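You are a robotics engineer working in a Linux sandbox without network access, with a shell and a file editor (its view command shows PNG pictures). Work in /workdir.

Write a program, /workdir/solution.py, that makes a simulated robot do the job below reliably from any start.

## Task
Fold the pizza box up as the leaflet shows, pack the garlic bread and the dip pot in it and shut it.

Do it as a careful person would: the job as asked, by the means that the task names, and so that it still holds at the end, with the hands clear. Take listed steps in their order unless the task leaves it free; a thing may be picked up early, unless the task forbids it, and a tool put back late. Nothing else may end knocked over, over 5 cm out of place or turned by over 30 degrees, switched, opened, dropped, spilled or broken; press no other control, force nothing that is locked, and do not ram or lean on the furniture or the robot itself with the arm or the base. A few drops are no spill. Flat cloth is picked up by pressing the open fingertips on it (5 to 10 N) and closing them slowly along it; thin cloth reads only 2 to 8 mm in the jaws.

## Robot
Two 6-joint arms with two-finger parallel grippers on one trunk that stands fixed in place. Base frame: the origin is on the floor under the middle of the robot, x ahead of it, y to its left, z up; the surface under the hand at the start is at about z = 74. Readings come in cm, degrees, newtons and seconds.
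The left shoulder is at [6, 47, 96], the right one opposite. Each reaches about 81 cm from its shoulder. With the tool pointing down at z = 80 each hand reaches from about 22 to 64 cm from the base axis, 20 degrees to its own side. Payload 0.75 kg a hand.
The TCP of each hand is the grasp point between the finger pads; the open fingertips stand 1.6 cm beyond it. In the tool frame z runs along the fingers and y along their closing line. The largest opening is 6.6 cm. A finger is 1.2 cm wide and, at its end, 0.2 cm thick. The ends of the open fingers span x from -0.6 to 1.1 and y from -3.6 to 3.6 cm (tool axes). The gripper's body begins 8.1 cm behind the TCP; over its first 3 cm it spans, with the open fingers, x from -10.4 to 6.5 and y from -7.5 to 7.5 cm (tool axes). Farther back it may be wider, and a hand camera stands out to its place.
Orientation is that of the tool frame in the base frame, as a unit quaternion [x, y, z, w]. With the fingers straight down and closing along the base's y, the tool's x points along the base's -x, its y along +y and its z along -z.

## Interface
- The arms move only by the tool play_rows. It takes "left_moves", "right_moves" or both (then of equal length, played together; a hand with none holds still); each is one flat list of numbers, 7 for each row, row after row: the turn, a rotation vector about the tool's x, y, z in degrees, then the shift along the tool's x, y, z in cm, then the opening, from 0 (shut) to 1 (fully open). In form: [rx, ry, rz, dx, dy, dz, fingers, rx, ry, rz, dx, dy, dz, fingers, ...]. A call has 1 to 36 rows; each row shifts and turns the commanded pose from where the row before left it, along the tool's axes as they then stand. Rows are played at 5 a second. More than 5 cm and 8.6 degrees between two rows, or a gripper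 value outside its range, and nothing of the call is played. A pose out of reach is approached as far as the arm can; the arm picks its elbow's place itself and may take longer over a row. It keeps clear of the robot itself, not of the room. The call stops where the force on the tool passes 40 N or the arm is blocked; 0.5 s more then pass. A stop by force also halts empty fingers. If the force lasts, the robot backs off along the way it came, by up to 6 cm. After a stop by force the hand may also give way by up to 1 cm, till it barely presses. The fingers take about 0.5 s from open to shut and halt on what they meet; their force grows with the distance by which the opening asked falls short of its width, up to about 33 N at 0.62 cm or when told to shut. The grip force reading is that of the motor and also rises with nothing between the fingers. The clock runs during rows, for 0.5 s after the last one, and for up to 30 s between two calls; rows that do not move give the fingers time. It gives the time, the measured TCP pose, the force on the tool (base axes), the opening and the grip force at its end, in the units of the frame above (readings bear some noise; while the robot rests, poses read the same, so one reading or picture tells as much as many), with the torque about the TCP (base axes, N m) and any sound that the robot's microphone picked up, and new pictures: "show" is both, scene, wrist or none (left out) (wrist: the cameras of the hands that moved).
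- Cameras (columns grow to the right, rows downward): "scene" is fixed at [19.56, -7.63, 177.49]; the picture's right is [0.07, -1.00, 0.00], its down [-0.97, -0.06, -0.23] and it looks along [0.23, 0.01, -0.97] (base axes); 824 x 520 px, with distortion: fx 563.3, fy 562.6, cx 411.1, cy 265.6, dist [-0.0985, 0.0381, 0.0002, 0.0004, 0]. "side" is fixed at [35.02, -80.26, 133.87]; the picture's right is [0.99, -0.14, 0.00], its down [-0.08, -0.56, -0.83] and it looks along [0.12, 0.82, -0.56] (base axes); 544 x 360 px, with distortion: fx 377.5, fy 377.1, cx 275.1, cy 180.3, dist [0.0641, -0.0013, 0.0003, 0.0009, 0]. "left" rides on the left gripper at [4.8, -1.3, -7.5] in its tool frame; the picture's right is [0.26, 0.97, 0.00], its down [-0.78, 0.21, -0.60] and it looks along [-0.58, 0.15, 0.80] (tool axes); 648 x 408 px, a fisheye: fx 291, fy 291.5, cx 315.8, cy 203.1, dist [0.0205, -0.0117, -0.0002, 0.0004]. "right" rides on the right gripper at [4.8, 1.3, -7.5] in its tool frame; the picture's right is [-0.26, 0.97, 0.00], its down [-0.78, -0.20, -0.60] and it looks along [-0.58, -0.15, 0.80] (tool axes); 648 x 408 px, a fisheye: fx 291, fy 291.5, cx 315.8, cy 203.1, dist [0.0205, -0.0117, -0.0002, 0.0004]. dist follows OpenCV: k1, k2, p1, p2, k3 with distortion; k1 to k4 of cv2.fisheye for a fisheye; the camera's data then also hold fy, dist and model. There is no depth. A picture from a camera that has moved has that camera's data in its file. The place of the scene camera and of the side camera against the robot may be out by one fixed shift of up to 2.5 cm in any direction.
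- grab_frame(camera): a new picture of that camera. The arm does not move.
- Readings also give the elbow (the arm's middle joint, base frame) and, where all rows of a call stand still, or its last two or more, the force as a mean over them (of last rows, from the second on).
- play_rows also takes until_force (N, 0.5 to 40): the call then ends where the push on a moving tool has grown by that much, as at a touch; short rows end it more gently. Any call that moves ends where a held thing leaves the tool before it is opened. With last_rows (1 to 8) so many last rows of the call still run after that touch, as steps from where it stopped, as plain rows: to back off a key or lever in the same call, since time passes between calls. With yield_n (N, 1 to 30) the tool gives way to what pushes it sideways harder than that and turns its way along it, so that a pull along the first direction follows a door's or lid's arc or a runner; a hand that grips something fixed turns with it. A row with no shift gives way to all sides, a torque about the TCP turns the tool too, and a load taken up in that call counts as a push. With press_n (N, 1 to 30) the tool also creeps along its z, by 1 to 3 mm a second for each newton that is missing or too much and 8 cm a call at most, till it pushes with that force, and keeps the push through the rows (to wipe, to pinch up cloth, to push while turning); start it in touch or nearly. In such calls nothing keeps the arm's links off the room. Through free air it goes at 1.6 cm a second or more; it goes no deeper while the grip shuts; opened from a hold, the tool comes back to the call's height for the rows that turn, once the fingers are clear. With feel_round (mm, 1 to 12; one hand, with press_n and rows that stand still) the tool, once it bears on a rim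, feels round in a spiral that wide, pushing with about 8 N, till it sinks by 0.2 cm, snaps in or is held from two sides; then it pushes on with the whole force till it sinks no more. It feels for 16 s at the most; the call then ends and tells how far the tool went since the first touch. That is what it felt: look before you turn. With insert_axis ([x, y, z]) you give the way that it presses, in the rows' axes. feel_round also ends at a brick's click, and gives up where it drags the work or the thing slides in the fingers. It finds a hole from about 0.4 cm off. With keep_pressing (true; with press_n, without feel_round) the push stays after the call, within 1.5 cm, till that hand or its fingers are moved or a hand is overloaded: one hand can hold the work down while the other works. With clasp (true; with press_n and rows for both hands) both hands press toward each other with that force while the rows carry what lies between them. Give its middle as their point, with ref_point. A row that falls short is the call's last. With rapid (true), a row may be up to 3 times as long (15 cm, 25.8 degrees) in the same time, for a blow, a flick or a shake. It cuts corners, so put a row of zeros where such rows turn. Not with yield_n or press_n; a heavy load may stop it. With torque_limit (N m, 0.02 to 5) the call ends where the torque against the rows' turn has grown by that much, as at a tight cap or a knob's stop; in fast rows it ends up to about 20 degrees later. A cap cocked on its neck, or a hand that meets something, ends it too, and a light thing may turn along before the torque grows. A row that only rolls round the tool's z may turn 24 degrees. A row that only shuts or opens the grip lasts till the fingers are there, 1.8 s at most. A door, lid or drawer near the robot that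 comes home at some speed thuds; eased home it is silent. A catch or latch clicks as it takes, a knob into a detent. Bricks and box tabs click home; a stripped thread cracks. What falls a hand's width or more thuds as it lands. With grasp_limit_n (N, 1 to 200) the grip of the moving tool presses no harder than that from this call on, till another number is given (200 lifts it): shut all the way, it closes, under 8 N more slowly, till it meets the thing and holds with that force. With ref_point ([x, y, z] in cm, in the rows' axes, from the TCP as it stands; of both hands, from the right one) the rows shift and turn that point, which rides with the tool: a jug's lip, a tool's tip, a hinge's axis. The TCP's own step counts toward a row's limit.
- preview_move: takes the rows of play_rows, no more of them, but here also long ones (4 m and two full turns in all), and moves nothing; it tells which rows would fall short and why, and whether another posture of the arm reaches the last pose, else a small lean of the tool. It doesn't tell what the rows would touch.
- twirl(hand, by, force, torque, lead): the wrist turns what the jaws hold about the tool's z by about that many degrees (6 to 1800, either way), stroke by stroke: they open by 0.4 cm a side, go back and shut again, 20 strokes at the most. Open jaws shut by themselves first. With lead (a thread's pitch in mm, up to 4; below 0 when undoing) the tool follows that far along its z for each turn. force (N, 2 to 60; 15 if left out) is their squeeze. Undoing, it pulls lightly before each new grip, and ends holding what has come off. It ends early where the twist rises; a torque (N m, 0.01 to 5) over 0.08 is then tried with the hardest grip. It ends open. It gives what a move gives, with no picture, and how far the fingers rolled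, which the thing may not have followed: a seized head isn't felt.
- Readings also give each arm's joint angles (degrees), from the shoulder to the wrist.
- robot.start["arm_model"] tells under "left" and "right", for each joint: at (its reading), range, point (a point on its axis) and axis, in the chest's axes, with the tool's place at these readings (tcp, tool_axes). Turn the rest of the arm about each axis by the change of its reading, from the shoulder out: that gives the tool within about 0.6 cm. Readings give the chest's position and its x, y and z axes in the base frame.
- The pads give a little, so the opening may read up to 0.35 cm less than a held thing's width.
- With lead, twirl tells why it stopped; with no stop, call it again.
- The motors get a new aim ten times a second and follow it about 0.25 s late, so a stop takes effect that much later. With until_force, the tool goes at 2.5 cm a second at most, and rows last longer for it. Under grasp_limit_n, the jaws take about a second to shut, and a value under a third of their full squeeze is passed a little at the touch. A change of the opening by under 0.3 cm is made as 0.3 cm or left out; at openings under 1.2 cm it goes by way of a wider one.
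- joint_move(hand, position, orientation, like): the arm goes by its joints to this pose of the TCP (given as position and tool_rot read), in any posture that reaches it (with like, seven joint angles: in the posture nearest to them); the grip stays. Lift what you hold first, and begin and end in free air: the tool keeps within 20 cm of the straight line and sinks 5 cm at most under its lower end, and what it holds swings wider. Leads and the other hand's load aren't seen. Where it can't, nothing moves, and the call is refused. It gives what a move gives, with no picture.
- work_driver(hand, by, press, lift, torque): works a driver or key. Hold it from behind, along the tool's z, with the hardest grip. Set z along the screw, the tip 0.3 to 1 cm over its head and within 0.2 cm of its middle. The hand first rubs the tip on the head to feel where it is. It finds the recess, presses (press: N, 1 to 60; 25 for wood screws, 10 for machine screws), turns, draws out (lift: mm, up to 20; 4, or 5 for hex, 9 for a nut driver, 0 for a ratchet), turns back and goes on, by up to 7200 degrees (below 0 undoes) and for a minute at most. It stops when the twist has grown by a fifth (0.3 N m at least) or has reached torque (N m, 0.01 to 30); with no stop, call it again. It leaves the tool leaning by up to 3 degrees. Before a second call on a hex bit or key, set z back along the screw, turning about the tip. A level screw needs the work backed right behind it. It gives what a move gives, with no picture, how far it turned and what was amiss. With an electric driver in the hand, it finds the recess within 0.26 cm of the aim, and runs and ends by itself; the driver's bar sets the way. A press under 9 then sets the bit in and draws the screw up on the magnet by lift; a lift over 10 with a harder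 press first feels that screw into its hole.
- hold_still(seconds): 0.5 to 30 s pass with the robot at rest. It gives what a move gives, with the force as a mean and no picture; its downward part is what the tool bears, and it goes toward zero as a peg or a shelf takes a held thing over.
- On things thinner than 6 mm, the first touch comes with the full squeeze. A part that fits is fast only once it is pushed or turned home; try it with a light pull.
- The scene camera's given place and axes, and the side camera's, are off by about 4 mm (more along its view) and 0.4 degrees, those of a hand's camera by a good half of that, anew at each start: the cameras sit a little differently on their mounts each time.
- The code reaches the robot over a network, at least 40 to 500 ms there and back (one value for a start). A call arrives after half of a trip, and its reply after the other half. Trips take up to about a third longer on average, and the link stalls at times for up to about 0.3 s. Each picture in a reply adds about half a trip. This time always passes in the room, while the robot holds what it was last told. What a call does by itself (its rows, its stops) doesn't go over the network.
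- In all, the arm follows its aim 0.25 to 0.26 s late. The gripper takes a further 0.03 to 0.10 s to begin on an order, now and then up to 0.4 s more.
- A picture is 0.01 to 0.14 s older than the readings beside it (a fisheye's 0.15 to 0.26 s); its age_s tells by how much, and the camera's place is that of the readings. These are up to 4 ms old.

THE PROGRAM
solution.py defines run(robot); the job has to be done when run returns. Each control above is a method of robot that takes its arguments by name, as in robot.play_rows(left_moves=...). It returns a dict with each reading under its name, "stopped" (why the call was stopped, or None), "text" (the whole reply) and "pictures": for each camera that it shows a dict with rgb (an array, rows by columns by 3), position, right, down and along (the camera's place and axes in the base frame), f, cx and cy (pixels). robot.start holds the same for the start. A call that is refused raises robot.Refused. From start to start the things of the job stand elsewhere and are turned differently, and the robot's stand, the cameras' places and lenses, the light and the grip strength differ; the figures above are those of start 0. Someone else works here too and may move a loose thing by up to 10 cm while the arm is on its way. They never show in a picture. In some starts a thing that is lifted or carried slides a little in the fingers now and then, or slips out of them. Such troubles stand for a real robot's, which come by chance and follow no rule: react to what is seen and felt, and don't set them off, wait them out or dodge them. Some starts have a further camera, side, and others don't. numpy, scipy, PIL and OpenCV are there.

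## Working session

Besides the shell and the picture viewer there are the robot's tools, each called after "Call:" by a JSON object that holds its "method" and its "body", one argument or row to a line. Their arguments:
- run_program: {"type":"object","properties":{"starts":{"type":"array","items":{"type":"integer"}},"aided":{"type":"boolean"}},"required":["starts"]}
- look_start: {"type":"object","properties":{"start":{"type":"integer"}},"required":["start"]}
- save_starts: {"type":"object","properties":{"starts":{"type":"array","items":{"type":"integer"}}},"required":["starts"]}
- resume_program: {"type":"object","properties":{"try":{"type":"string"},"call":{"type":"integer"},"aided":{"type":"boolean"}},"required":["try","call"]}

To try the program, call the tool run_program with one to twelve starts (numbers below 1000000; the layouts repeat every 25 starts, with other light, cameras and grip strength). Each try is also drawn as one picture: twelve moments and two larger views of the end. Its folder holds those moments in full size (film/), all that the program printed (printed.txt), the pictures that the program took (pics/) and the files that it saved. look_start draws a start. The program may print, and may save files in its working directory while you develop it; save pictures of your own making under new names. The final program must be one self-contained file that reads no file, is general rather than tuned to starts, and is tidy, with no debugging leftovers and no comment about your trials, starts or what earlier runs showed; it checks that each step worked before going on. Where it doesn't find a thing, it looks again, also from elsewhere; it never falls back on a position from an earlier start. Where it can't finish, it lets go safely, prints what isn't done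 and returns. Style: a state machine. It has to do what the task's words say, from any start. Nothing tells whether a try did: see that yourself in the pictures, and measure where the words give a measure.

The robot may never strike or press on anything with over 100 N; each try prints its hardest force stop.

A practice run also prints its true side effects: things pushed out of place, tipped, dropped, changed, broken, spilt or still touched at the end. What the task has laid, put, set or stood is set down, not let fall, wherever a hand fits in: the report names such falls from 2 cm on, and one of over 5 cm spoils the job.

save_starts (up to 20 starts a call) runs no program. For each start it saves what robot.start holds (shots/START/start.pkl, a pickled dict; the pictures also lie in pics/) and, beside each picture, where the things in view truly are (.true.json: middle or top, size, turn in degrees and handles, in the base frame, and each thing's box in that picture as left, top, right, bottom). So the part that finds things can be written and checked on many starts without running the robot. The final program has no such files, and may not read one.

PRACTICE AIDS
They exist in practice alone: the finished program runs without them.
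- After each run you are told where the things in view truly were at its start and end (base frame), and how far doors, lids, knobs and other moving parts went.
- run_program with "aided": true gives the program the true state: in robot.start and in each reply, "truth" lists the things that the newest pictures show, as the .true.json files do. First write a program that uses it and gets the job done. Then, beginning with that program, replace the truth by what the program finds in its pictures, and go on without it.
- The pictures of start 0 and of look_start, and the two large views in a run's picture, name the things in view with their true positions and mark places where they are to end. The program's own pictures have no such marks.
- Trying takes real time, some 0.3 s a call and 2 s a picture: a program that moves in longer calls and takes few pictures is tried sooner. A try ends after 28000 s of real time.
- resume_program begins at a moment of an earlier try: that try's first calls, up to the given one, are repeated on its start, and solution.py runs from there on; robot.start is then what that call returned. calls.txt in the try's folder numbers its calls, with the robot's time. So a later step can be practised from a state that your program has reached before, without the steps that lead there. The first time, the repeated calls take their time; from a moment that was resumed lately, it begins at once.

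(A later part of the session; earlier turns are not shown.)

```bash
cd /workdir; cat src/c_see.py; cat mk.sh; cat dev/tools.py dev/e4.py dev/t0.py
```

```text
# ---------------------------------------------------------------- cameras

class Camera:
    def __init__(self, data, position, axes):
        self.data, self.position, self.axes = data, position, axes

    def moved(self, shift, rotation):
        return Camera(self.data, self.position + shift, turn(rotation) @ self.axes)

    def project(self, points):
        """Pixels of points; those behind the camera land far outside the picture."""
        local = (points - self.position) @ self.axes
        x, y, z = local[..., 0], local[..., 1], local[..., 2]
        k = self.data["dist"]
        if self.data["model"] == "fisheye":
            r = np.hypot(x, y) + 1e-9
            t = np.minimum(np.arctan2(r, z), 1.6)
            s = t * t
            scale = t * (1 + s * (k[0] + s * (k[1] + s * (k[2] + s * k[3])))) / r
            a, b = x * scale, y * scale
        else:
            x, y = np.clip(x / np.maximum(z, 1e-3), -1.4, 1.4), np.clip(y / np.maximum(z, 1e-3), -1.4, 1.4)
            s = x * x + y * y
            scale = 1 + s * (k[0] + s * (k[1] + s * k[4]))
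            a = x * scale + 2 * k[2] * x * y + k[3] * (s + 2 * x * x)
            b = y * scale + k[2] * (s + 2 * y * y) + 2 * k[3] * x * y
        return np.stack([self.data["f"] * a + self.data["cx"], self.data["fy"] * b + self.data["cy"]], -1)

    def normals(self, points, tangents, outwards):
        """Pixels of points on edges, and the edges' outward normals in the picture."""
        at = self.project(points)
        t = self.project(points + 0.05 * tangents) - at
        n = np.c_[t[:, 1], -t[:, 0]] / (np.linalg.norm(t, axis=1)[:, None] + 1e-9)
        return at, n * np.where(((self.project(points + 0.05 * outwards) - at) * n).sum(1) < 0, -1, 1)[:, None]


def sample(image, pixels, outside=0.0):
    return map_coordinates(image, [pixels[..., 1], pixels[..., 0]], order=1, cval=outside)


def peaks(response, offsets):
    """Place and height of the highest point of each row, and whether it lies inside the row."""
    i, j = np.arange(len(response)), response.argmax(1)
    k = np.clip(j, 1, response.shape[1] - 2)
    a, b, c = response[i, k - 1], response[i, k], response[i, k + 1]
    fine = np.clip(0.5 * (a - c) / (a - 2 * b + c - 1e-9), -0.5, 0.5)
    return offsets[k] + fine * (offsets[1] - offsets[0]), b, j == k


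class View:
    """A picture with the pose that the robot gives for it."""

    def __init__(self, name, picture, arm):
        self.name, self.arm, self.rgb = name, arm, picture["rgb"]
        data = {key: picture[key] for key in ("f", "fy", "cx", "cy", "dist", "model")}
        axes = np.stack([picture["right"], picture["down"], picture["along"]], 1)
        self.given = Camera(data, np.array(picture["position"], float), Rotation.from_matrix(axes).as_matrix())
        if arm:
            self.q, self.width = arm.q, arm.width
            p, R = arm.kin.pose(arm.q)
            self.mount = Camera(data, (self.given.position - p) @ R, R.T @ self.given.axes)
        self.smooth = cv2.GaussianBlur(self.rgb.astype(np.float32), (0, 0), 0.8)
        self.balance(np.ones(3))

    def balance(self, grey):
        """Brightness and brownness of each pixel, given the colour of something grey."""
        self.colour = self.smooth * (grey.mean() / grey).astype(np.float32)
        self.light = self.colour.sum(2)
        self.brown = (self.colour[..., 0] - self.colour[..., 2]) / (self.light + 20)

    def camera(self, error):
        """The true camera; error is its shift and turn, followed for a hand camera by the joint offsets."""
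        if not self.arm:
            return self.given.moved(error[:3], error[3:6])
        p, R = self.arm.kin.pose(self.q + error[6:])
        mount = self.mount.moved(error[:3], error[3:6])
        return Camera(mount.data, p + R @ mount.position, R @ mount.axes)

    def table_colour(self, camera, centre):
        """Median colour of the bare table round a place."""
        x, y = np.meshgrid(np.arange(-10, 22, 1.0), np.arange(-45, 45, 1.0))
        pixels = camera.project(np.stack([centre[0] + x, centre[1] + y, np.full(x.shape, TABLE)], -1).reshape(-1, 3))
        colours = np.stack([sample(self.smooth[..., c], pixels) for c in range(3)], 1)
        light = colours.sum(1)
        if np.count_nonzero(light > 30) < 100:
            return None
        colours = colours[light > 0.55 * np.percentile(light[light > 30], 80)]
        warmth = (colours[:, 0] - colours[:, 2]) / colours.sum(1)
        return np.median(colours[warmth < np.percentile(warmth, 10) + 0.04], 0)


# ---------------------------------------------------------------- the flat blank and calibration

CARD = 0.3
HALF_OUTLINE = [(0, -19.97), (3.3, -19.97), (3.4, -20.27), (6.9, -20.27), (7.0, -19.97), (8.65, -19.97), (8.8, -15.3),
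                (9.4, -15.35), (13.0, -15.35), (13.85, -13.5), (14.04, -9.3), (14.04, 9.3), (13.85, 13.1), (13.0, 14.95),
                (9.4, 14.95), (9.0, 15.2), (10.9, 16.3), (12.84, 19.7), (12.84, 30.65), (8.8, 32.25), (8.75, 32.87),
                (8.14, 32.87), (7.24, 37.02), (0, 37.02)]
OUTLINE = np.array(HALF_OUTLINE + [(-u, v) for u, v in HALF_OUTLINE[::-1]], float)


def edge_points(polygon, spacing):
    """Points along the longer edges of an anticlockwise polygon, with their outward normals."""
    points, normals = [], []
    for a, b in zip(polygon, np.roll(polygon, -1, 0)):
        length = np.linalg.norm(b - a)
        if length > 1.5:
            d = (b - a) / length
            for s in np.arange(0.4, length - 0.39, spacing):
                points.append([*(a + s * d), 0])
                normals.append([d[1], -d[0], 0])
    return np.array(points), np.array(normals)


OUTLINE_POINTS, OUTLINE_NORMALS = edge_points(OUTLINE, 0.6)


def on_table(place, points):
    """Points of the blank in the base frame; place is its x, y and turn."""
    return points @ turn(Z * place[2]).T + [place[0], place[1], TABLE]


def table_map(view, camera, layer, cell, height=TABLE + CARD):
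    """A layer of a picture laid on the table top. Rows run along x from 0, columns along y from -80."""
    x, y = np.meshgrid(np.arange(0, 90, cell), np.arange(-80, 80, cell), indexing="ij")
    pixels = camera.project(np.stack([x, y, np.full(x.shape, height)], -1)).astype(np.float32)
    return cv2.remap(layer, pixels[..., 0], pixels[..., 1], cv2.INTER_LINEAR)


def match_blank(view, camera, turns, near=None):
    """Where the blank's shape fits the brown of a picture best: its place and the fit."""
    cell, half = 0.5, 84
    lit = view.light > 0.4 * np.percentile(view.light, 75)
    evidence = table_map(view, camera, (np.clip((view.brown - 0.1) / 0.06, -1, 1) * lit).astype(np.float32), cell)
    evidence = np.pad(evidence, half)
    if near is not None:
        i, j = int(near[0] / cell), int((near[1] + 80) / cell)
        corner = np.maximum([i - 10, j - 10], 0)
        evidence = evidence[corner[0]:i + 11 + 2 * half, corner[1]:j + 11 + 2 * half]
    else:
        corner = np.zeros(2)
    best = (-np.inf, None)
    for angle in turns:
        shape = np.zeros((2 * half + 1, 2 * half + 1), np.uint8)
        corners = OUTLINE @ turn(Z * angle)[:2, :2].T / cell + half
        cv2.fillPoly(shape, [np.round(corners[:, ::-1] * 16).astype(np.int32)], 1, shift=4)
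        pattern = 2.0 * shape.astype(np.float32) - cv2.dilate(shape, np.ones((11, 11), np.uint8))
        _, score, _, (j, i) = cv2.minMaxLoc(cv2.matchTemplate(evidence, pattern, cv2.TM_CCORR))
        if score / np.abs(pattern).sum() > best[0]:
            best = (score / np.abs(pattern).sum(), np.array([(i + corner[0]) * cell, (j + corner[1]) * cell - 80, angle]))
    return best[1], best[0]


def outline_edges(view, camera, place, reach):
    """Points of the blank's outline, with the pixels and normals of the edges found near them."""
    points, outwards = on_table(place, OUTLINE_POINTS), OUTLINE_NORMALS @ turn(Z * place[2]).T
    lift = np.outer(((camera.position - points) * outwards).sum(1) < 0, Z) * CARD
    at, n = camera.normals(points + lift, np.cross(Z, outwards), outwards)
    offsets = np.arange(-reach - 4, reach + 4.01, 0.5)
    line = at[:, None] + offsets[None, :, None] * n[:, None]
    brown, light = sample(view.brown, line), sample(view.light, line)
    response = brown[:, 5:-11] - brown[:, 11:-5]
    response[(light[:, 16:] < 0.55 * light[:, :-16]) | (brown[:, :-16] < 0.09)] = 0
    offset, height, inside = peaks(response, offsets[8:-8])
    good = inside & (height > 0.05)
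    return (OUTLINE_POINTS + lift)[good], (at + offset[:, None] * n)[good], n[good]


def edge_misfit(camera, points, pixels, normals):
    return ((camera.project(points) - pixels) * normals).sum(1)


def finger_outline(width):
    """Points, tangents and outward directions of the edges near the fingertips, in tool axes."""
    rows = []
    for s in (1, -1):
        for t in np.linspace(0.3, 2.0, 6):
            rows.append(([0.1 + 0.3 * t, s * width / 2, TIP[2]], X, Z))
            rows.append(([-0.16 - 0.2 * t, s * width / 2, 1.6 - t], [-0.2, 0, -1], -X))
            rows.append(([0.88 + 0.21 * t, s * (width / 2 + 0.15 + 0.41 * t), 1.6 - t], [0.21, s * 0.41, -1], X))
    return [np.array(column, float) for column in zip(*rows)]


def finger_edges(view, error, reach):
    points, tangents, outwards = finger_outline(view.width)
    at, n = view.mount.moved(error[:3], error[3:6]).normals(points, tangents, outwards)
    offsets = np.arange(-reach - 1, reach + 1.01, 0.25)
    light = sample(view.light, at[:, None] + offsets[None, :, None] * n[:, None])
    offset, height, good = peaks(light[:, 8:] - light[:, :-8], offsets[4:-4])
    good &= height > 25
    return points[good], (at + offset[:, None] * n)[good], n[good]


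def align_view(view, camera, place):
    """The outline's edges in one view, found by shifting and turning that view's camera alone."""
    seen, _ = match_blank(view, camera, place[2] + np.arange(-9, 9.1, 1.5), near=place)
    x = np.zeros(6)
    for reach in (16, 10, 6, 3):
        points, pixels, normals = outline_edges(view, camera.moved(x[:3], x[3:]), seen, reach)
        world = on_table(seen, points)
        x = least_squares(lambda x: np.r_[edge_misfit(camera.moved(x[:3], x[3:]), world, pixels, normals), x[:3], x[3:] / 3],
                          x, loss="cauchy", f_scale=max(0.7, reach / 6), max_nfev=15).x
    return points, pixels, normals


SPREAD = {"hand": np.r_[[0.25] * 3, [0.25] * 3, 0.6, 0.4, 0.4, 1.5, 0.8, 3.0], "fixed": np.r_[[1.5] * 3, [0.4] * 3]}


def calibrate(views, place):
    """Find the blank's place and each camera's errors together, from views of the flat blank.

    Returns the place, the errors by camera and the share of the edges that fit."""
    spread = {v.name: SPREAD["hand" if v.arm else "fixed"] for v in views}
    ends = np.cumsum([3] + [len(s) for s in spread.values()])
    slots = {name: slice(a, b) for name, a, b in zip(spread, ends, ends[1:])}
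    x = np.r_[place, np.zeros(ends[-1] - 3)]
    for reach in (None, 6, 3, 3):
        if reach:
            edges = [outline_edges(v, v.camera(x[slots[v.name]]), x[:3], reach) for v in views]
        else:
            edges = [align_view(v, v.camera(x[slots[v.name]]), place) for v in views]
        fingers = [(v, finger_edges(v, x[slots[v.name]], reach or 14)) for v in views if v.arm and v.width > 6]

        def misfit(x):
            parts = [edge_misfit(v.camera(x[slots[v.name]]), on_table(x[:3], e[0]), *e[1:]) for v, e in zip(views, edges)]
            parts += [edge_misfit(v.mount.moved(*x[slots[v.name]][:6].reshape(2, 3)), *e) for v, e in fingers]
            return np.concatenate(parts)

        def cost(x):
            e, scale = misfit(x), 1.0 if reach else 3.0
            soft = np.sign(e) * scale * np.sqrt(np.log1p((e / scale) ** 2))
            return np.r_[soft / 3, x[3:] / np.concatenate(list(spread.values()))]

        x = least_squares(cost, x, max_nfev=12).x
    return x[:3], {name: x[slot] for name, slot in slots.items()}, np.mean(np.abs(misfit(x)) < 1.2)


#!/bin/bash
cd /workdir; cat src/[a-f]_*.py dev/tools.py dev/e4.py dev/t0.py "$@" > solution.py; python3 -m py_compile solution.py
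# ---- dev tools
import pickle, glob, time
np.set_printoptions(precision=2, suppress=True, linewidth=200)
class Spy:
    def __init__(s,r): s.r=r; s.n=0; s.truth={t['name']:t for t in r.start.get('truth') or []}; s.Refused=r.Refused; s.start=r.start; s.pics=[]; s.time=0; s.tag=''
    def __getattr__(s,a):
        f=getattr(s.r,a)
        def call(**k):
            s.n+=1; r=f(**k); s.last=r if 'time' in r else s.__dict__.get('last'); s.time=r.get('time',s.time)
            s.truth.update({t['name']:t for t in r.get('truth') or []})
            for c,p in (r.get('pictures') or {}).items(): s.pics.append(dict(n=s.n,tag=s.tag,cam=c,pic=p,truth=dict(s.truth),r={k:v for k,v in (s.last or s.start).items() if k not in('pictures','truth','text','arm_model')}))
            for l in r['text'].split('\n'):
                if any(w in l for w in('sound','heard','click','thud')): print('   SOUND',s.n,l[:120])
                elif a!='preview_move' and not re.match(r'(time|left_|right_|left joints|right joints|taken|chest|picture|truth|$)',l) and l[:25] not in s.__dict__.setdefault('seen',set()): s.seen.add(l[:25]); print('   TEXT',s.n,l[:260])
            return r
        return call
SHORT={'left side':'Ls','right side':'Rs','left front ear':'Lfe','right front ear':'Rfe','left back ear':'Lbe','right back ear':'Rbe','front wall':'fw','wall top':'wt','inner wall':'iw','back wall':'bw','lid':'lid','left lid wing':'Lw','right lid wing':'Rw','lid flap':'fl'}
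def angles(spy):
    T=spy.truth
    if 'pizza box' not in T: return ''
    b=T['pizza box']
    return ' '.join(f"{v}={T['pizza box '+k]['now']:.0f}" for k,v in SHORT.items() if 'pizza box '+k in T and abs(T['pizza box '+k]['now'])>0.6)+f" box={b['centre']} {b['yaw']:.0f} t{b['tilt']}"
def _make(n): return object.__new__(globals()[n])
class Pk(pickle.Pickler):
    def persistent_id(s,o): return 'make' if o is _make else 'spy' if isinstance(o,Spy) else None
    def reducer_override(s,o):
        n=type(o).__name__
        if not isinstance(o,type) and globals().get(n) is type(o) and type(o).__module__==Spy.__module__: return _make,(n,),o.__dict__
        return NotImplemented
def ckpt(job,name):
    spy=job.rig.robot
    with open(f'ck_{name}.pkl','wb') as f: Pk(f).dump((spy.n,spy.truth,job))
    print('CKPT',name,spy.n)
def load(robot,run,name):
    spy=Spy(robot); u=pickle.Unpickler(open(glob.glob(f'/workdir/runs/{run}*/ck_{name}.pkl')[0],'rb'))
    class U(pickle.Unpickler):
        def persistent_load(s,i): return _make if i=='make' else spy
    spy.n,spy.truth,job=U(open(glob.glob(f'/workdir/runs/{run}*/ck_{name}.pkl')[0],'rb')).load(); return job
def dump(spy): pickle.dump(spy.pics,open('log.pkl','wb'))

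class J: pass
def finger(at,R,width,toward,force=(0,0,0),floor=True):
    """Pose whose finger on the side 'toward' has the lowest inner corner of its end at 'at'."""
    s=np.sign(R[:,1]@toward); x=-np.sign(R[2,0])*TIP_HALF_WIDTH*min(1,abs(R[2,0])/0.1)
    tip=at-R@[x,s*width/2,0]
    return Pose(tip+Z*max(0,-s*R[2,1]*0.2),R,width,force)

LOG=[]; _play=Rig.play
def _logged(s,plans,free,options):
    r=_play(s,plans,free,options); l=s.robot.last
    for a in plans: LOG.append(dict(n=s.robot.n,name=a.name,q=a.q,aim=a.aim,sent=a.sent,F=np.array(l[a.name+'_contact_force']),T=np.array(l[a.name+'_torque']),ask=a.goal.force,way=a.way,trim=a.trim.copy(),free=free,read=a.reading,cmd=a.command))
    return r
Rig.play=_logged
def dumplog(): pickle.dump(LOG,open('arm.pkl','wb'))
def cal(robot):
    spy=Spy(robot); rig=Rig(spy); job=J(); job.rig=rig; t0=time.process_time()
    for a in rig.arms.values(): rig.jump(a,Pose([28,a.side*52,104],DOWN,6.6))
    views=[rig.picture(c) for c in rig.cameras if c not in HANDS]
    def bal(v,centre):
        g=v.table_colour(v.given,centre)
        if g is not None: v.balance(g)
    for v in views: bal(v,[42,0])
    place,score=match_blank(views[0],views[0].given,np.r_[-60:61:3,120:241:3]); print('coarse',place,score,angles(spy))
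    mid=on_table(place,np.array([0,8.,0]))
    for k in range(5):
      for a in rig.arms.values():
        s=a.side
        dx,dy,h,z,x=[(-4,20,26,(0,-.1,-1),(-1,-.2,0)),(-6,16,16,(0,-.6,-1),(-1,.5,0)),(-8,17,20,(.1,-.7,-1),(-.2,1,0)),(2,22,14,(.2,-.3,-1),(.6,1,0)),(-10,24,22,(.4,-.2,-1),(-1,1,0))][k]
        m=np.array([1,s,1]); job.__dict__.setdefault('w',{})[a]=[Pose([40+dx,mid[1]+s*dy,TABLE+h],tool_axes(m*z,-m*x*[1,1,1]*-1),6.6)]
      rig.move(job.w,free=True)
      for a in rig.arms.values():
        v=rig.picture(a.name); bal(v,place); views.append(v)
    t1=time.process_time(); place,err,share=calibrate(views,place); print(place,share,time.process_time()-t1)
    for k,e in err.items(): print(k,e)
    for a in rig.arms.values(): a.offset=err[a.name][6:]; a.goal=a.now()
    job.place,job.err=place,err; del job.w
    job.t0=spy.truth['pizza box']['centre']; ckpt(job,'cal'); return job
# ---- dev: truth-based look and logging
import sys
def true_box(job):
    T=job.rig.robot.truth; b=T['pizza box']; c=np.array(b['centre'][:2]); yaw=b['yaw']
    ax=[np.array(T['pizza box '+k]['axis'])*s for k,s in (('back wall',1),('front wall',-1)) if 'pizza box '+k in T]
    box=Box([*(c+job.place[:2]-job.t0[:2]),yaw]); m=box.V[1]>0; ang={}
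    for k,n in {'front wall':'front','wall top':'top','inner wall':'inner','back wall':'back','lid':'lid','lid flap':'flap'}.items():
        if 'pizza box '+k in T: ang[n]=T['pizza box '+k]['now']
    for lr,nf in (('left','near' if m else 'far'),('right','far' if m else 'near')):
        for k,n in (('side','side'),('front ear','front ear'),('back ear','back ear'),('lid wing','wing')):
            if f'pizza box {lr} {k}' in T: ang[f'{nf} {n}']=T[f'pizza box {lr} {k}']['now']
    return Box(box.place,ang)
def brief(b,keys=None): return ' '.join(f"{''.join(w[0] for w in k.split()) if ' ' in k else k}={v:.0f}" for k,v in b.angles.items() if abs(v)>.9 and (keys is None or any(w in k for w in keys)))+' @%.1f,%.1f,%.0f'%tuple(b.place)
def info(arm):
    p,R,pts,ax=arm.kin.chain(arm.q); return f"d{np.linalg.norm(p-20*R[:,2]-pts[1]):.0f}p{arm.q[4]:.0f}"
class DevHands(Hands):
    keys=None; quiet=False; shown={}
    def __init__(s,job): s.job=job; s.spy=job.rig.robot; Hands.__init__(s,job.rig,true_box(job))
    def look(s): s.box=true_box(s.job); return s.box
    def note(s,arms=(),tag=None):
        f=sys._getframe(2)
        while f.f_code.co_name in('go','together','dwell','<lambda>'): f=f.f_back
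        b=true_box(s.job); ch={k:v for k,v in b.angles.items() if abs(v-s.shown.get(k,0))>1.5}; s.shown={**s.shown,**ch}
        print(s.spy.n,tag or f.f_code.co_name,*[f"{a.name[0]}{np.round((a.now().tip-a.goal.tip)@b.axes,1)} F{np.linalg.norm(s.spy.last[a.name+'_contact_force']):.0f} {info(a)}"+(f' w{a.width:.1f}' if a.goal.width!=SHUT else '') for a in arms],
              ' '.join(f"{''.join(w[0] for w in k.split()) if ' ' in k else k}={v:.0f}" for k,v in ch.items()),'@%.1f,%.1f,%.0f'%tuple(b.place))
    def together(s,paths,**k):
        try: Hands.together(s,paths,**k)
        finally:
            if not k.get('free') and not s.quiet and sys._getframe(2).f_code.co_name not in('meet','stand','let_go'): s.note(paths)
    def dwell(s,t): Hands.dwell(s,t); s.note((),'dwelt')
    def snap(s,*cams):
        for c in cams: s.spy.grab_frame(camera=c)
```

```bash
cd /workdir; cat dev/y4.py dev/y5.py dev/y6.py dev/r.py; cat common.py; cat offl.py dev/clear.py; cat dev/g0.py
```

```text
class D(DevHands):
    def side(s,name,upto=152,last=12):
        sign=SIDES[name]; arm=s.fore if sign>0 else s.aft; H=s.other(arm); b=s.look(); out=sign*b.U; key=name+' side'
        v=1.5 if sign>0 else 3; hd=48 if sign>0 else 40; sv=-sign
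        s.stand(H,b.at(0,v),leaning(31,s.own(H)*cos(hd)-out*sin(hd),-b.U),17)
        for it in range(14):
            b=s.look(); out=sign*b.U; own=s.own(arm); a=b.angles[key]
            if a>80: break
            s.quiet=True
            if a<6: s.pry(arm,peg(leaning(25,own,-b.U),-out),b.at(sign*9.17,v+sv*.7),out,4.87,(12,9,13,10)[it%4],height=8 if it==0 else 2)
            else: s.sweep(arm,peg(turn(cross(Z,out)*(0 if sign<0 else 8))@leaning(25,own,-b.U),-out),b.at(sign*9.17,v+6*sv),out,4.87,upto,last,height=2 if a<15 else 7)
            s.quiet=False; print(name,it,'%.1f'%s.look().angles[key])
        else: raise Failed('no lift')
        s.park(arm,H)
    def shift(s,arm,name,v,place):
        s.look(); s.pinch(arm,SIDES[name],v); s.carry(arm,SIDES[name],v,place); s.note([arm],'carried')
    def ear(s,name,end,upto=150):
        sign=SIDES[name]; e=-1 if end=='front' else 1; arm=s.fore if e<0 else s.aft; H=s.other(arm); m=s.aft.side
        s.shift(H,name,-e*5.8,[35 if sign>0 else 42,m*(-e*3+(1 if sign>0 else -3)),(lambda y:y if m>0 else 180-y)(3 if (sign,e)==(-1,-1) else -10)]); b=s.look()
        a0=max(-20,min(0,b.angles[f'{name} {end} ear']))
        s.fork(arm,b.at(sign*9.17,e*9.32,2.7),Z,e*b.V,-sign*b.U,4.2,a0,upto,sign,lambda d,p:d@s.relief(arm,p),8)
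        s.let_go(H); s.park(arm,H)
class D2(D):
    def loosen(s):
        A,B=s.fore,s.aft; b=s.look()
        s.stand(B,b.at(0,0),leaning(25,b.V,-b.U),17)
        for i in range(6):
            b=s.look()
            if b.angles['front']>7: break
            s.pry(A,pad(leaning(8,-b.V,-b.U),b.V,3.2),b.at(0,-9.65),-b.V,10.32,(8,10,6)[i%3],pull=5,upto=33,height=8 if i==0 else 2); print(brief(s.look(),('top','inner','front')),info(A),info(B))
    def hook(s):
        A,B=s.fore,s.aft; b=s.look(); V=b.V
        e=b.local(b.on('inner',[0,-19.97,0])); R=leaning(35,-V+.15*b.U,-b.U); f=pad(R,V,2.6)
        s.travel(A,f(b.at(0,e[1]-1.2,.5)),2); s.go(A,f(b.at(0,e[1]+.6*(e[2]-.5),.25)),step=.5); s.rig.settle(A)
        s.stand(B,b.at(0,-12.4),leaning(35,V,-b.U),17); s.note([A,B],'held'); b=s.look(); h=b.at(0,-14.55)
        P=lambda a,F=0:pad(R,V,np.interp(a,[10,55],[2.6,1.6]))(h+4.8*(sin(a)*Z-cos(a)*V),F*(cos(a)*Z+sin(a)*V)+F*.6*(cos(a)*V-sin(a)*Z))
        s.go(A,*[P(a,7) for a in np.arange(6,36,5)]); s.go(A,*[P(a,5) for a in np.arange(40,71,6)]); s.dwell(3)
        s.go(A,P(55),P(40),P(30).but(-1.5*V),step=1.2)
        s.stand(B,b.at(0,2),leaning(27,V,-b.U),17); b=s.look(); ckpt(s.job,'bent')
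        s.sweep(A,peg(leaning(25,-V+.15*b.U,-b.U),V),b.at(0,-14.55),-b.V,5.42,155,6,push=4,start=b.angles['top']+b.angles['front'])
def run(robot):
    job=load(robot,'077','ears'); d=D2(job); spy=d.spy
    try:
        d.shift(d.aft,'near',2,[35.5,2.5,0]); d.let_go(d.aft); d.loosen(); ckpt(job,'loose'); d.hook(); ckpt(job,'hook')
    except Failed as e: print('FAILED',e)
    print(brief(d.look())); dumplog(); dump(spy)
class D3(D2):
    def g(s,tag=''):
        A=s.fore; b=s.look(); print('  ',s.spy.n,tag,'grip',s.spy.last[A.name+'_gripper_force'],'w',A.width,*['%.0f'%b.angles[k] for k in('front','top','inner','near front ear','far front ear','near side','far side')],b.local(A.now().tip),np.round(s.spy.last[A.name+'_contact_force']),b.place)
    def wall(s):
        A,B=s.fore,s.aft; b=s.look(); V=b.V
        s.stand(B,b.at(0,5.5),leaning(27,V,-b.U),16); b=s.look(); V=b.V
        f=peg(leaning(38,-V+.15*b.U,-b.U),V); h=b.at(0,-9.65); L=5.0
        def P(a,F=0,off=0):
            al,rd=sin(a)*Z-cos(a)*V,cos(a)*Z+sin(a)*V; r=np.interp(a,[20,50],[L,4.0])
            return f(h+r*al-np.interp(a,[20,50,90],[.3,.6,.15])*rd+.15*Z-off*V,F*rd-F*np.interp(a,[20,60],[1.2,0])*al)
        s.travel(A,P(6,0,3.2).but(.3*Z),7); s.go(A,P(6,0,1),step=.8)
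        s.go(A,P(6),P(6,2),*[P(a,5) for a in np.arange(10,46,5)],step=.6); s.go(A,*[P(a,5) for a in np.arange(48,89,5)]); s.dwell(5)
        s.go(A,*[P(a) for a in (80,70,60,50)],P(45,0,1.5),step=1.2)
    def S(s,v,w,lean,width,F=NO_PUSH):
        b=s.box; return pad(tool_axes(-Z+tan(lean)*b.V+np.interp(lean,[10,30],[.12,-.1])*b.U,-b.U),b.V,width)(b.at(0,v,w),F)
    def roll(s):
        A,B=s.fore,s.aft; b=s.look(); V=b.V; S=s.S; s.quiet=True
        def lead(a,e,lean,width,r=4.3,F=NO_PUSH):
            v,w=-9.65-4.9*cos(a)+r*cos(e)-.2*sin(e),.15+4.9*sin(a)+r*sin(e)+.2*cos(e)
            return S(v-width*cos(lean),w-width*sin(lean),lean,width,F)
        a0=b.angles['front']; e0=180-a0-b.angles['top']
        p=lead(a0,e0,35,3.0); s.travel(A,p.but(-1.2*V+.6*Z),7)
        for a,e,w in ((62,e0-22,3.2),(76,e0-40,4),(88,15,5),(89,3,5.4)):
            s.go(A,lead(a,e,35,w,F=3*V),step=1); s.g(f'a{a}')
        for lean in (20,8,0):
            w=4.75/cos(lean); s.go(A,S(-9.95,5.25-w*sin(lean)-.1,lean,w,1*V-3*Z),step=.5,swing=3)
        s.g('flat'); ckpt(s.job,'flat'); s.down()
    def down(s,r=3.9):
        A,B=s.fore,s.aft; b=s.look(); V=b.V; s.quiet=True; last=-10; F=2
        for _ in range(14):
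            e=np.degrees(np.arcsin(np.clip((5.15-b.local(A.now().tip)[2])/r,0,1)))
            if e>58: break
            F=min(F+4,16) if e<last+4 else 5; last=e; e+=12
            v,w=-8.96+r*cos(e)+.15*sin(e),5.05-r*sin(e)+.15*cos(e)
            s.go(A,s.S(-10.05,w,0,v+10.05+.1,-F*Z),step=.4); s.g('e%.0f F%d'%(e,F))
        s.go(A,s.S(-10,.6,0,3.1),step=.3); s.g('low'); ckpt(s.job,'down'); s.click()
    def click(s):
        A,B=s.fore,s.aft; b=s.look(); V=b.V; s.quiet=True
        p=A.goal.but(width=0,force=NO_PUSH); s.go(A,p,p,p); s.g('sq')
        for lean,F in ((4,4),(8,8),(8,12),(3,10),(0,6),(0,0)):
            q=s.S(-9.8,.6,lean,A.width).but(width=0,force=-F*V); s.go(A,q,q); s.g(f'l{lean} F{F}')
        ckpt(s.job,'through')
        s.go(A,A.goal.but(force=-8*Z)); s.g('press')
        p=A.goal.but(width=3,force=NO_PUSH); s.go(A,p,p,p.but(8*Z)); s.g('off')
def run(robot):
    job=load(robot,'082','bent'); d=D3(job); spy=d.spy; A,B=d.fore,d.aft
    try:
        b=d.look(); V=b.V; d.sweep(A,peg(leaning(25,-V+.15*b.U,-b.U),V),b.at(0,-14.55),-b.V,5.42,126,5,push=4,start=b.angles['top']+b.angles['front'],wait=4)
        d.wall(); ckpt(job,'wall'); d.roll(); ckpt(job,'front')
    except Failed as e: print('FAILED',e)
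    print(brief(d.look())); dumplog(); dump(spy)
import pickle,json,glob,numpy as np,cv2
def truth(i):
    T={}
    for f in glob.glob(f'/workdir/shots/{i}/pics/*.true.json'):
        for t in json.load(open(f))['things']: T[t['name']]=t
    return T
def start(i): return pickle.load(open(f'/workdir/shots/{i}/start.pkl','rb'))
def project(c,P):
    P=np.asarray(P,float).reshape(-1,3)-np.array(c['position'])
    X=P@np.array(c['right']);Y=P@np.array(c['down']);Z=P@np.array(c['along'])
    d=np.array(c['dist'])
    if c['model']=='fisheye':
        r=np.hypot(X,Y);th=np.arctan2(r,Z);t2=th*th
        td=th*(1+d[0]*t2+d[1]*t2**2+d[2]*t2**3+d[3]*t2**4)
        x=X/np.maximum(r,1e-9)*td;y=Y/np.maximum(r,1e-9)*td
    else:
        a=X/Z;b=Y/Z;r2=a*a+b*b;k=1+d[0]*r2+d[1]*r2**2+d[4]*r2**3
        x=a*k+2*d[2]*a*b+d[3]*(r2+2*a*a);y=b*k+d[2]*(r2+2*b*b)+2*d[3]*a*b
    return np.stack([c['f']*x+c['cx'],c['fy']*y+c['cy']],-1)
def ortho(c,o,yaw,ur,vr,res,z=74.3):
    u=np.arange(ur[0],ur[1],res);v=np.arange(vr[0],vr[1],res)
    U,V=np.meshgrid(u,v);cs,sn=np.cos(np.radians(yaw)),np.sin(np.radians(yaw))
    P=np.stack([o[0]+cs*U-sn*V,o[1]+sn*U+cs*V,np.full(U.shape,z)],-1)
    px=project(c,P).reshape(U.shape+(2,)).astype(np.float32)
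    return cv2.remap(c['rgb'],px[...,0],px[...,1],cv2.INTER_CUBIC)
from scipy.spatial.transform import Rotation as Rot
np.set_printoptions(precision=2, suppress=True, linewidth=200)
def plane(c,o,a,b,ar,br,res):
    U,V=np.meshgrid(np.arange(ar[0],ar[1],res),np.arange(br[0],br[1],res))
    P=np.asarray(o)+U[...,None]*a+V[...,None]*b
    px=project(c,P).reshape(U.shape+(2,)).astype(np.float32)
    return cv2.remap(c['rgb'],px[...,0],px[...,1],cv2.INTER_CUBIC)
def gam(x,g=0.6): return (255*(x/255.)**g).astype(np.uint8)
def pose(r,h): return np.array(r[h+'_position']),Rot.from_quat(r[h+'_tool_rot']).as_matrix()
def last(): return sorted(glob.glob('/workdir/runs/*'))[-1]
def log(d=None): return pickle.load(open((d or last())+'/log.pkl','rb'))
def sheet(ims,cols,path='m1.png',scale=1.0):
    h=max(i.shape[0] for i in ims);w=max(i.shape[1] for i in ims)
    ims=[np.pad(i,((0,h-i.shape[0]),(0,w-i.shape[1]),(0,0))) for i in ims]
    while len(ims)%cols: ims.append(np.zeros_like(ims[0]))
    m=np.vstack([np.hstack(ims[r:r+cols]) for r in range(0,len(ims),cols)])
    cv2.imwrite('/workdir/'+path,cv2.resize(m,None,fx=scale,fy=scale,interpolation=cv2.INTER_AREA if scale<1 else cv2.INTER_CUBIC)[...,::-1])
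def label(im,t):
    im=im.copy();cv2.putText(im,str(t),(4,16),0,0.55,(255,255,0),2);return im
import pickle,glob
for f in sorted(glob.glob('/workdir/src/[a-y]_*.py'))+['/workdir/dev/clear.py']: exec(open(f).read())
np.set_printoptions(precision=1,suppress=True,linewidth=200)
S0=pickle.load(open('/workdir/shots/0/start.pkl','rb')); ARMS={n:Arm(n,S0) for n in HANDS}; A,B=ARMS['right'],ARMS['left']
def tan(a): return np.tan(np.radians(a))
# offline clearance helpers (exec after solution namespace)
def gboxes(w):
    b=[(-2,2,-7.7,7.7,-10,-7.3),(-3,3,-3.5,3.5,-19,-10),(2,6.5,-3,3,-10,-6.8),(-12,-2,-2.5,2.5,-14.5,-8.7)]
    for s in(1,-1):
        for z0,z1,x0,x1,t in((-3,-1,-1.7,1.9,2.1),(-7.3,-3,-3.3,2.6,3.1)):
            y=sorted([s*w/2,s*(w/2+t)]); b.append((x0,x1,*y,z0,z1))
    return np.array(b,float).reshape(-1,3,2)
def cloud(pose):
    P=[np.stack(np.meshgrid(*[np.linspace(a,c,max(2,int((c-a)/1.2)+2)) for a,c in b]),-1).reshape(-1,3) for b in gboxes(pose.width)]
    return (np.concatenate(P)-TIP)@pose.R.T+pose.tip
def dist(P,pose):
    l=(P-pose.tip)@pose.R+TIP; b=gboxes(pose.width)
    return np.linalg.norm(np.maximum(np.maximum(b[None,:,:,0]-l[:,None],l[:,None]-b[None,:,:,1]),0),axis=2).min()
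def ikq(a,pose):
    k=a.kin; lim=k.limits; k.limits=np.array([[-999,999]]*6); q=k.zero.copy(); p=pose.tip-pose.R@TIP
    R0=tool_axes(pose.R[:,2],-X); p0,S=k.pose(q)
    for t in (.25,.5,.75,1):
        if q is not None: q=k.solve(p0+t*(p+(pose.R-R0)@TIP-p0),S@turn(t*turn_vector(S.T@R0)),q)
    if q is not None:
        t=turn_vector(R0.T@pose.R)[2]; s=np.sign(k.chain(q)[3][5]@R0[:,2]); q=q.copy(); q[5]=(q[5]+s*t+180)%360-180; q=k.solve(p,pose.R,q)
    k.limits=lim
    return q if q is not None and np.all((q>lim[:,0]+3)&(q<lim[:,1]-3)) else None
def panel_points(box,name):
    o=np.array(PANELS[name][3]); g=np.stack(np.meshgrid(np.linspace(o[:,0].min(),o[:,0].max(),14),np.linspace(o[:,1].min(),o[:,1].max(),14)),-1).reshape(-1,2)
    g=np.array([p for p in g if cv2.pointPolygonTest(o.astype(np.float32),(float(p[0]),float(p[1])),True)>-.05])
    return box.on(name,np.c_[g,0*g[:,0]])
def rep(a,pose,other=None,box=None):
    q=ikq(a,pose)
    if q is None: return 'NO IK'
    p,R,pts,ax=a.kin.chain(q); c=cloud(pose); low=c[c[:,2]<84.5]
    s=f"d{np.linalg.norm(p-20*R[:,2]-pts[1]):.0f} fr{q[3]:.0f} p{q[4]:.0f} r{q[5]:.0f} xmin{low[:,0].min() if len(low) else 99:.0f}"
    if other is not None: s+=f" gap{dist(c,other):.1f}"
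    if box is not None: d,n=min((dist(panel_points(box,n),pose),n) for n in PANELS); s+=f" {n}:{d:.1f}"
    return s
class Frame:
    def __init__(s,o,U,V): s.o,s.U,s.V=np.asarray(o,float),U,V; s.B=np.stack([U,V,Z],1)
    def at(s,u,v,w=0): return s.o+s.B@[u,v,w]
    def local(s,p): return (p-s.o)@s.B
def tan(a): return np.tan(np.radians(a))
def tframe(job):
    T=job.rig.robot.truth; b=T['pizza box']; c=np.array(b['centre'][:2]); yaw=b['yaw']
    V=turn(Z*yaw)[:,1]
    if 'pizza box lid' in T:
        d=unit(np.r_[np.array(T['pizza box lid']['centre'][:2])-c,0])
        if d@V>0.9999 and abs(T['pizza box back wall']['now'])<20: V=d
    U=cross(V,Z); U=U*np.sign(U[0])
    return Frame(np.r_[c+job.place[:2]-job.t0[:2],TABLE],U,V)
def info(arm):
    p,R,pts,ax=arm.kin.chain(arm.q); return f"d{np.linalg.norm(p-20*R[:,2]-pts[1]):.0f} p{arm.q[4]:.0f}"
class Dev:
    def __init__(s,job):
        s.job=job; s.rig=job.rig; s.spy=job.rig.robot; s.look()
        s.B=s.rig.arms['left' if s.f.V[1]>0 else 'right']; s.A=s.rig.arms['right' if s.f.V[1]>0 else 'left']; s.m=s.B.side
    def look(s): s.f=tframe(s.job)
    def F(s,a): return 'F%.0f'%np.linalg.norm(s.spy.last[a.name+'_contact_force'])
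    def err(s,a): return (a.now().tip-a.goal.tip)@s.f.B
    def st(s,tag,a): print(tag,s.err(a),s.F(a),info(a),angles(s.spy))
    def ang(s,k): return s.spy.truth['pizza box '+{v:k for k,v in SHORT.items()}[k]]['now']
    def LR(s,sd): return 'R' if sd*s.m>0 else 'L'
    def own(s,arm): return s.f.V if arm is s.B else -s.f.V
    def go(s,arm,*poses,**k):
        if not s.rig.move({arm:list(poses)},**k): raise Failed('stopped')
    def travel(s,arm,pose,height=8):
        g=arm.goal; top=TABLE+height
        s.go(arm,g.but(Z*max(0,top-g.tip[2]),force=0*Z),pose.but(Z*max(0,top-pose.tip[2])),pose,free=True)
    def park(s,arm,height=12): s.travel(arm,Pose([34,arm.side*30,TABLE+height+2],DOWN,arm.goal.width),height)
    def hold(s,arm,u,v,lean=35,force=18,height=8,way=None):
        own=s.own(arm) if way is None else way; R=tool_axes(-Z-tan(lean)*own,own)
        p=Pose(s.f.at(u,v,CARD+TIP_HALF_WIDTH*sin(lean)),R,OPENING)
        s.travel(arm,p.but(0.8*Z),height); s.go(arm,p,p.but(force=-force*Z),step=.4)
    def pred(s,a):
        p,R,pts,ax=a.kin.chain(a.q); w,_=a.kin.torques(a.q,0*Z); J=np.c_[np.cross(ax,p-pts)/100,ax]
        return -np.linalg.solve(J,STIFFNESS*(a.sent-a.q-SAG_PER_LOAD*w-a.trim.mean(0)))[:3].round(0),np.round(s.spy.last[a.name+'_contact_force'])
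    def slide(s,centre,yaw,vA=-4,vB=22,force=5,height=6):
        f=s.f; V=turn(Z*yaw*s.m)@Y*s.m; centre=np.r_[np.array(centre)*[1,s.m],TABLE]
        a=np.degrees(np.arctan2(cross(f.V,V)[2],f.V@V)); down={}; path={}; up={}
        for arm,v in ((s.A,vA),(s.B,vB)):
            def at(t,F):
                p=f.o+t*(centre-f.o)+turn(Z*a*t)@(v*f.V)+CARD*Z; r=(p-[6,47*arm.side,0])*[1,1,0]
                return Pose(p,tool_axes(-Z+tan(np.clip(np.linalg.norm(r)-46,0,22)*1.5)*unit(r),-X-.5*unit(r)),0.3,F)
            p=at(0,0*Z); g=arm.goal; down[arm]=[g.but(Z*max(0,TABLE+height-g.tip[2]),force=0*Z),p.but(Z*height),p.but(.8*Z)]
            n=int(max(np.linalg.norm(centre-f.o)+abs(a)*.4,2)/1.5)+1
            path[arm]=[p,p.but(force=-force*Z)]+[at(t,-force*Z+.7*force*unit(at(1,Z).tip-at(0,Z).tip)) for t in np.linspace(0,1,n+1)]+[at(1,0*Z),at(1,0*Z).but(1.5*Z)]
        s.rig.move(down,free=True); s.rig.move(path,step=2); s.look()
    def peg(s,arm,lean): return tool_axes(-Z-tan(lean)*s.own(arm),-s.f.U)
```

View /workdir/start0/pics/000_scene.png

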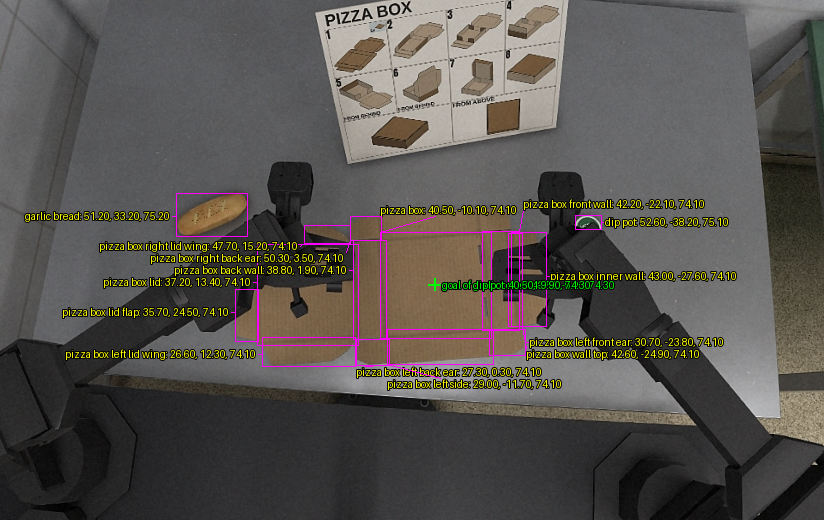

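```bash
cd /workdir; cat runs/090_start1/printed.txt; echo ------; cat runs/089_start1/printed.txt; echo -----; cat runs/088_start1/printed.txt; echo ----; cat runs/083_start1/printed.txt; ls runs/090_start1 runs/090_start1/film
```

```text
153 sweep r[-0.   0.2 -0.1] F17 d43p38 front=14 top=112 inner=10 ns=89 nfe=83 nbe=85 fs=88 ffe=81 fbe=84 @35.1,3.8,0
154 dwelt top=115 @35.1,3.8,0
155 sweep r[-0.1  0.1  0.1] F12 d38p38 front=9 top=65 inner=2 @35.1,3.8,0
160 wall r[-0.  -0.1 -0.1] F14 d38p36  @34.8,4.1,-1
161 wall r[-0.   0.1  0.5] F14 d40p36 front=47 ns=87 fs=86 ffe=83 @34.8,4.1,0
162 wall r[-0.   0.4  0.5] F19 d42p36 front=90 top=62 nfe=94 ffe=95 @34.8,4.1,0
163 dwelt  @34.8,4.1,-1
164 wall r[-0.1  0.1 -0. ] F18 d39p36 front=51 nfe=84 ffe=84 @34.8,4.1,-1
CKPT wall 164
   166 a62 grip 0.0 w 3.28 61 74 2 86 86 86 86 [ -0.24 -10.15   6.84] [ -9. -11.   4.] [34.75  4.11 -1.  ]
   167 a76 grip 0.2 w 3.92 76 84 2 88 88 85 86 [-0.07 -8.37  6.55] [ -9. -13.   9.] [34.75  4.11 -1.  ]
   168 a88 grip 0.1 w 4.84 90 90 0 104 102 89 89 [ 0.13 -6.75  6.79] [ -9. -10.  17.] [34.75  4.11 -1.  ]
   169 a89 grip 0.0 w 5.36 91 93 -1 106 103 90 90 [ 0.09 -6.55  6.9 ] [-11. -17.  29.] [34.85  4.21 -1.  ]
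   172 flat grip 0.8 w 4.72 76 98 2 89 89 90 90 [ 0.13 -7.57  5.28] [ -9. -18.   9.] [34.85  4.21 -1.  ]
CKPT flat 172
   173 e12 F5 grip 2.1 w 5.12 76 100 -0 90 89 90 90 [ 0.48 -7.39  5.27] [ 4.  4. 23.] [34.85  4.21 -1.  ]
   174 e12 F9 grip 2.3 w 5.12 76 101 -2 90 89 90 90 [ 0.38 -7.43  5.18] [-0. -2. 28.] [34.85  4.21 -1.  ]
   175 e12 F13 grip 1.7 w 5.08 76 102 -2 90 89 90 90 [ 0.38 -7.43  5.18] [ -4. -10.  30.] [34.85  4.21 -1.  ]
   176 e12 F16 grip 1.0 w 5.04 76 102 -4 90 89 90 90 [ 0.38 -7.43  5.18] [ -6. -13.  31.] [34.85  4.21 -1.  ]
   177 e12 F16 grip 1.5 w 5.04 76 102 -4 89 89 90 90 [ 0.42 -7.38  5.23] [ -6. -14.  32.] [34.85  4.21 -1.  ]
   178 e12 F16 grip 1.9 w 5.04 76 102 -4 89 89 90 90 [ 0.4  -7.41  5.23] [ -5. -11.  33.] [34.85  4.21 -1.  ]
   179 e12 F16 grip 2.0 w 5.08 75 102 -4 89 89 90 90 [ 0.4  -7.41  5.23] [ -6. -12.  32.] [34.85  4.21 -1.  ]
   180 e12 F16 grip 1.1 w 5.08 75 102 -4 89 89 90 90 [ 0.48 -7.46  5.23] [ -5. -11.  33.] [34.85  4.21 -1.  ]
   181 e12 F16 grip 1.5 w 5.08 75 102 -4 89 89 90 90 [ 0.48 -7.46  5.23] [ -6. -11.  33.] [34.85  4.21 -1.  ]
   182 e12 F16 grip 2.0 w 5.08 75 103 -4 89 89 90 90 [ 0.46 -7.5   5.23] [-4. -9. 33.] [34.85  4.21 -1.  ]
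   183 e12 F16 grip 1.5 w 5.08 75 103 -4 89 89 90 90 [ 0.46 -7.5   5.23] [-3. -9. 33.] [34.85  4.21 -1.  ]
   184 e12 F16 grip 1.9 w 5.12 75 103 -4 89 89 90 90 [ 0.46 -7.5   5.23] [-4. -9. 33.] [34.85  4.21 -1.  ]
   185 e12 F16 grip 2.1 w 5.12 75 103 -4 89 89 90 90 [ 0.46 -7.5   5.23] [-3. -8. 34.] [34.85  4.21 -1.  ]
   186 e12 F16 grip 1.9 w 5.12 75 103 -4 89 89 90 90 [ 0.49 -7.44  5.27] [-3. -8. 33.] [34.85  4.21 -1.  ]
   TEXT 187 stops so far: 1, the hardest at 40 N
   TEXT 187 stopped in row 3 (right hand): the force on the tool passed its limit at 40 N (the readings are from after the stop); the commanded pose is now the measured one
stopped: stopped in row 3 (right hand): the force on the tool passed its limit at 40 N (the readings are from after the stop); the commanded pose is now the measured one
FAILED the robot stopped
front=75 top=101 ns=90 nfe=89 nbe=85 fs=90 ffe=89 fbe=84 @34.9,4.2,-1
------
   grip 1.3 3.2 88.7 97.8 57.3 [-0.05 -8.37  0.55] [-10.0, -13.4, 4.6] [34.95  4.11 -1.  ]
   grip 21.3 2.52 88.8 96.8 62.4 [-0.03 -8.38  0.55] [-4.2, -7.8, 8.3] [34.95  4.11 -1.  ]
   grip 20.6 2.52 88.7 96.5 62.8 [-0.01 -8.45  0.5 ] [-8.5, -12.0, 3.9] [34.95  4.11 -1.  ]
   grip 20.3 2.52 88.7 96.0 63.5 [-0.03 -8.49  0.5 ] [-3.2, 6.2, 4.1] [34.95  4.11 -1.  ]
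   grip 21.2 2.48 88.7 95.4 64.4 [-0.03 -8.49  0.5 ] [1.6, 16.4, 5.0] [34.95  4.11 -1.  ]
   grip 21.0 2.48 88.8 94.7 65.3 [ 0.01 -8.55  0.51] [0.1, 15.3, 6.2] [34.95  4.11  0.  ]
   grip 19.8 2.48 88.8 94.1 66.3 [ 0.03 -8.56  0.51] [1.1, 14.7, 6.0] [34.95  4.01  0.  ]
   grip 20.9 2.44 88.8 93.3 67.2 [-0.   -8.62  0.46] [3.9, 19.0, 6.2] [34.95  4.01  0.  ]
   grip 20.5 2.16 88.6 86.2 77.8 [-0.04 -8.72  0.54] [5.3, 15.3, -6.5] [34.95  4.01  0.  ]
   grip 21.1 2.08 88.6 83.8 81.5 [-0.04 -8.71  0.57] [-10.9, -19.0, 6.5] [34.95  4.01  0.  ]
CKPT through 184
   grip 21.4 2.08 88.6 83.5 81.9 [-0.06 -8.74  0.48] [-9.5, -18.3, 13.3] [34.95  4.01  0.  ]
   grip 20.9 2.04 88.6 83.2 82.3 [-0.08 -8.77  0.48] [-1.9, -3.7, 17.0] [34.95  4.01  0.  ]
   grip 21.0 2.04 88.6 83.0 82.7 [-0.02 -8.73  0.53] [-6.6, -12.9, 20.1] [34.95  4.01  0.  ]
   grip 0.0 3.04 88.6 83.1 82.6 [-0.19 -8.73  8.48] [-2.0, -3.7, -9.2] [34.95  4.01  0.  ]
CKPT front 188
front=89 top=83 inner=83 ns=91 nfe=90 nbe=85 fs=91 ffe=90 fbe=84 @35.0,4.0,0
-----
175 dwelt front=89 top=97 inner=62 ns=91 nfe=90 nbe=85 fs=91 ffe=90 fbe=84 @35.0,4.1,-1
   grip 18.1 2.2 88.7 97.1 62.0 [ 0.1  -8.68  1.71]
   grip 0.8 3.2 88.6 97.8 56.4 [-0.07 -8.29  0.51]
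   grip 20.8 2.56 88.8 97.4 61.5 [-0.07 -8.38  0.46]
   grip 20.3 2.44 88.8 93.7 66.7 [-0.11 -8.54  0.48]
   grip 21.7 2.4 88.8 91.7 69.5 [-0.03 -8.54  0.48]
   grip 20.4 1.8 88.8 77.8 90.7 [-0.1  -9.1   0.49]
   TEXT 181 stops so far: 1, the hardest at 40 N
   TEXT 181 stopped in row 5 (right hand): the force on the tool passed its limit at 40 N (the readings are from after the stop); the commanded pose is now the measured one
stopped: stopped in row 5 (right hand): the force on the tool passed its limit at 40 N (the readings are from after the stop); the commanded pose is now the measured one
FAILED the robot stopped
front=90 top=70 inner=106 ns=91 nfe=90 nbe=85 fs=91 ffe=90 fbe=84 @35.0,4.0,0
----
160 wall r[ 0.1 -0.1  0.5] F17 d42p35 front=43 top=89 ns=88 nfe=84 nbe=85 fs=86 ffe=83 fbe=84 @35.0,4.1,0
161 wall r[0.1 0.3 0.6] F21 d44p38 front=91 top=79 nfe=101 ffe=103 @35.0,4.1,0
162 dwelt  @35.0,4.1,0
163 wall r[ 0.1 -0.   0.1] F17 d41p35 front=49 nfe=84 ffe=84 @35.0,4.1,0
CKPT wall 163
165 roll r[ 0.1 -0.   0.1] F20 d45p36 w5.4 front=85 top=89 nfe=104 ffe=102 @35.0,4.1,0
166 roll r[-0.1 -0.1 -0.3] F19 d47p43 w4.8 front=87 top=96 inner=2 ns=91 fs=91 ffe=100 @35.0,4.1,0
167 roll r[-0.1 -0.1 -0.4] F22 d50p51 w4.6 inner=4 ffe=90 @35.0,4.1,0
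168 roll r[-0.1 -0.1 -0.5] F25 d51p59 w4.6  @35.0,4.1,0
CKPT flat 168
169 roll r[-0.1  0.   0.6] F24 d51p58 w4.5 top=92 inner=11 @35.0,4.1,0
170 roll r[0.  0.2 1.3] F31 d51p57 w4.5 top=90 inner=16 @35.0,4.1,0
171 roll r[-0.1  0.6  1.7] F32 d51p56 w4.4 top=86 inner=24 nfe=101 @35.0,4.2,0
172 roll r[ 0.1  0.1 -0.2] F8 d50p53 w2.6 front=91 top=99 inner=56 nfe=92 ffe=92 @35.0,4.2,0
173 roll r[0.1 0.4 0.2] F23 d50p52 w2.2 inner=61 nfe=90 ffe=90 @35.0,4.1,0
174 roll r[0.1 0.6 0.2] F29 d50p51 w2.2 front=89 top=97 @35.0,4.1,0
CKPT down 174
175 roll r[0.1 0.6 0.3] F27 d50p51 w2.2  @35.0,4.1,-1
176 roll r[ 0.1 -0.1 -0.3] F9 d50p62 w3.0 front=52 top=82 inner=30 ns=89 nfe=87 @35.0,4.1,-1
CKPT front 176
front=52 top=82 inner=30 ns=89 nfe=87 nbe=85 fs=91 ffe=88 fbe=84 @35.0,4.1,-1
runs/090_start1:
arm.pkl
calls.txt
ck_flat.pkl
ck_wall.pkl
film
film.png
log.pkl
printed.txt
solution.py

runs/090_start1/film:
00_358s.png
01_358s.png
02_377s.png
03_377s.png
04_377s.png
05_377s.png
06_398s.png
07_398s.png
08_398s.png
09_398s.png
10_413s.png
11_413s.png
```

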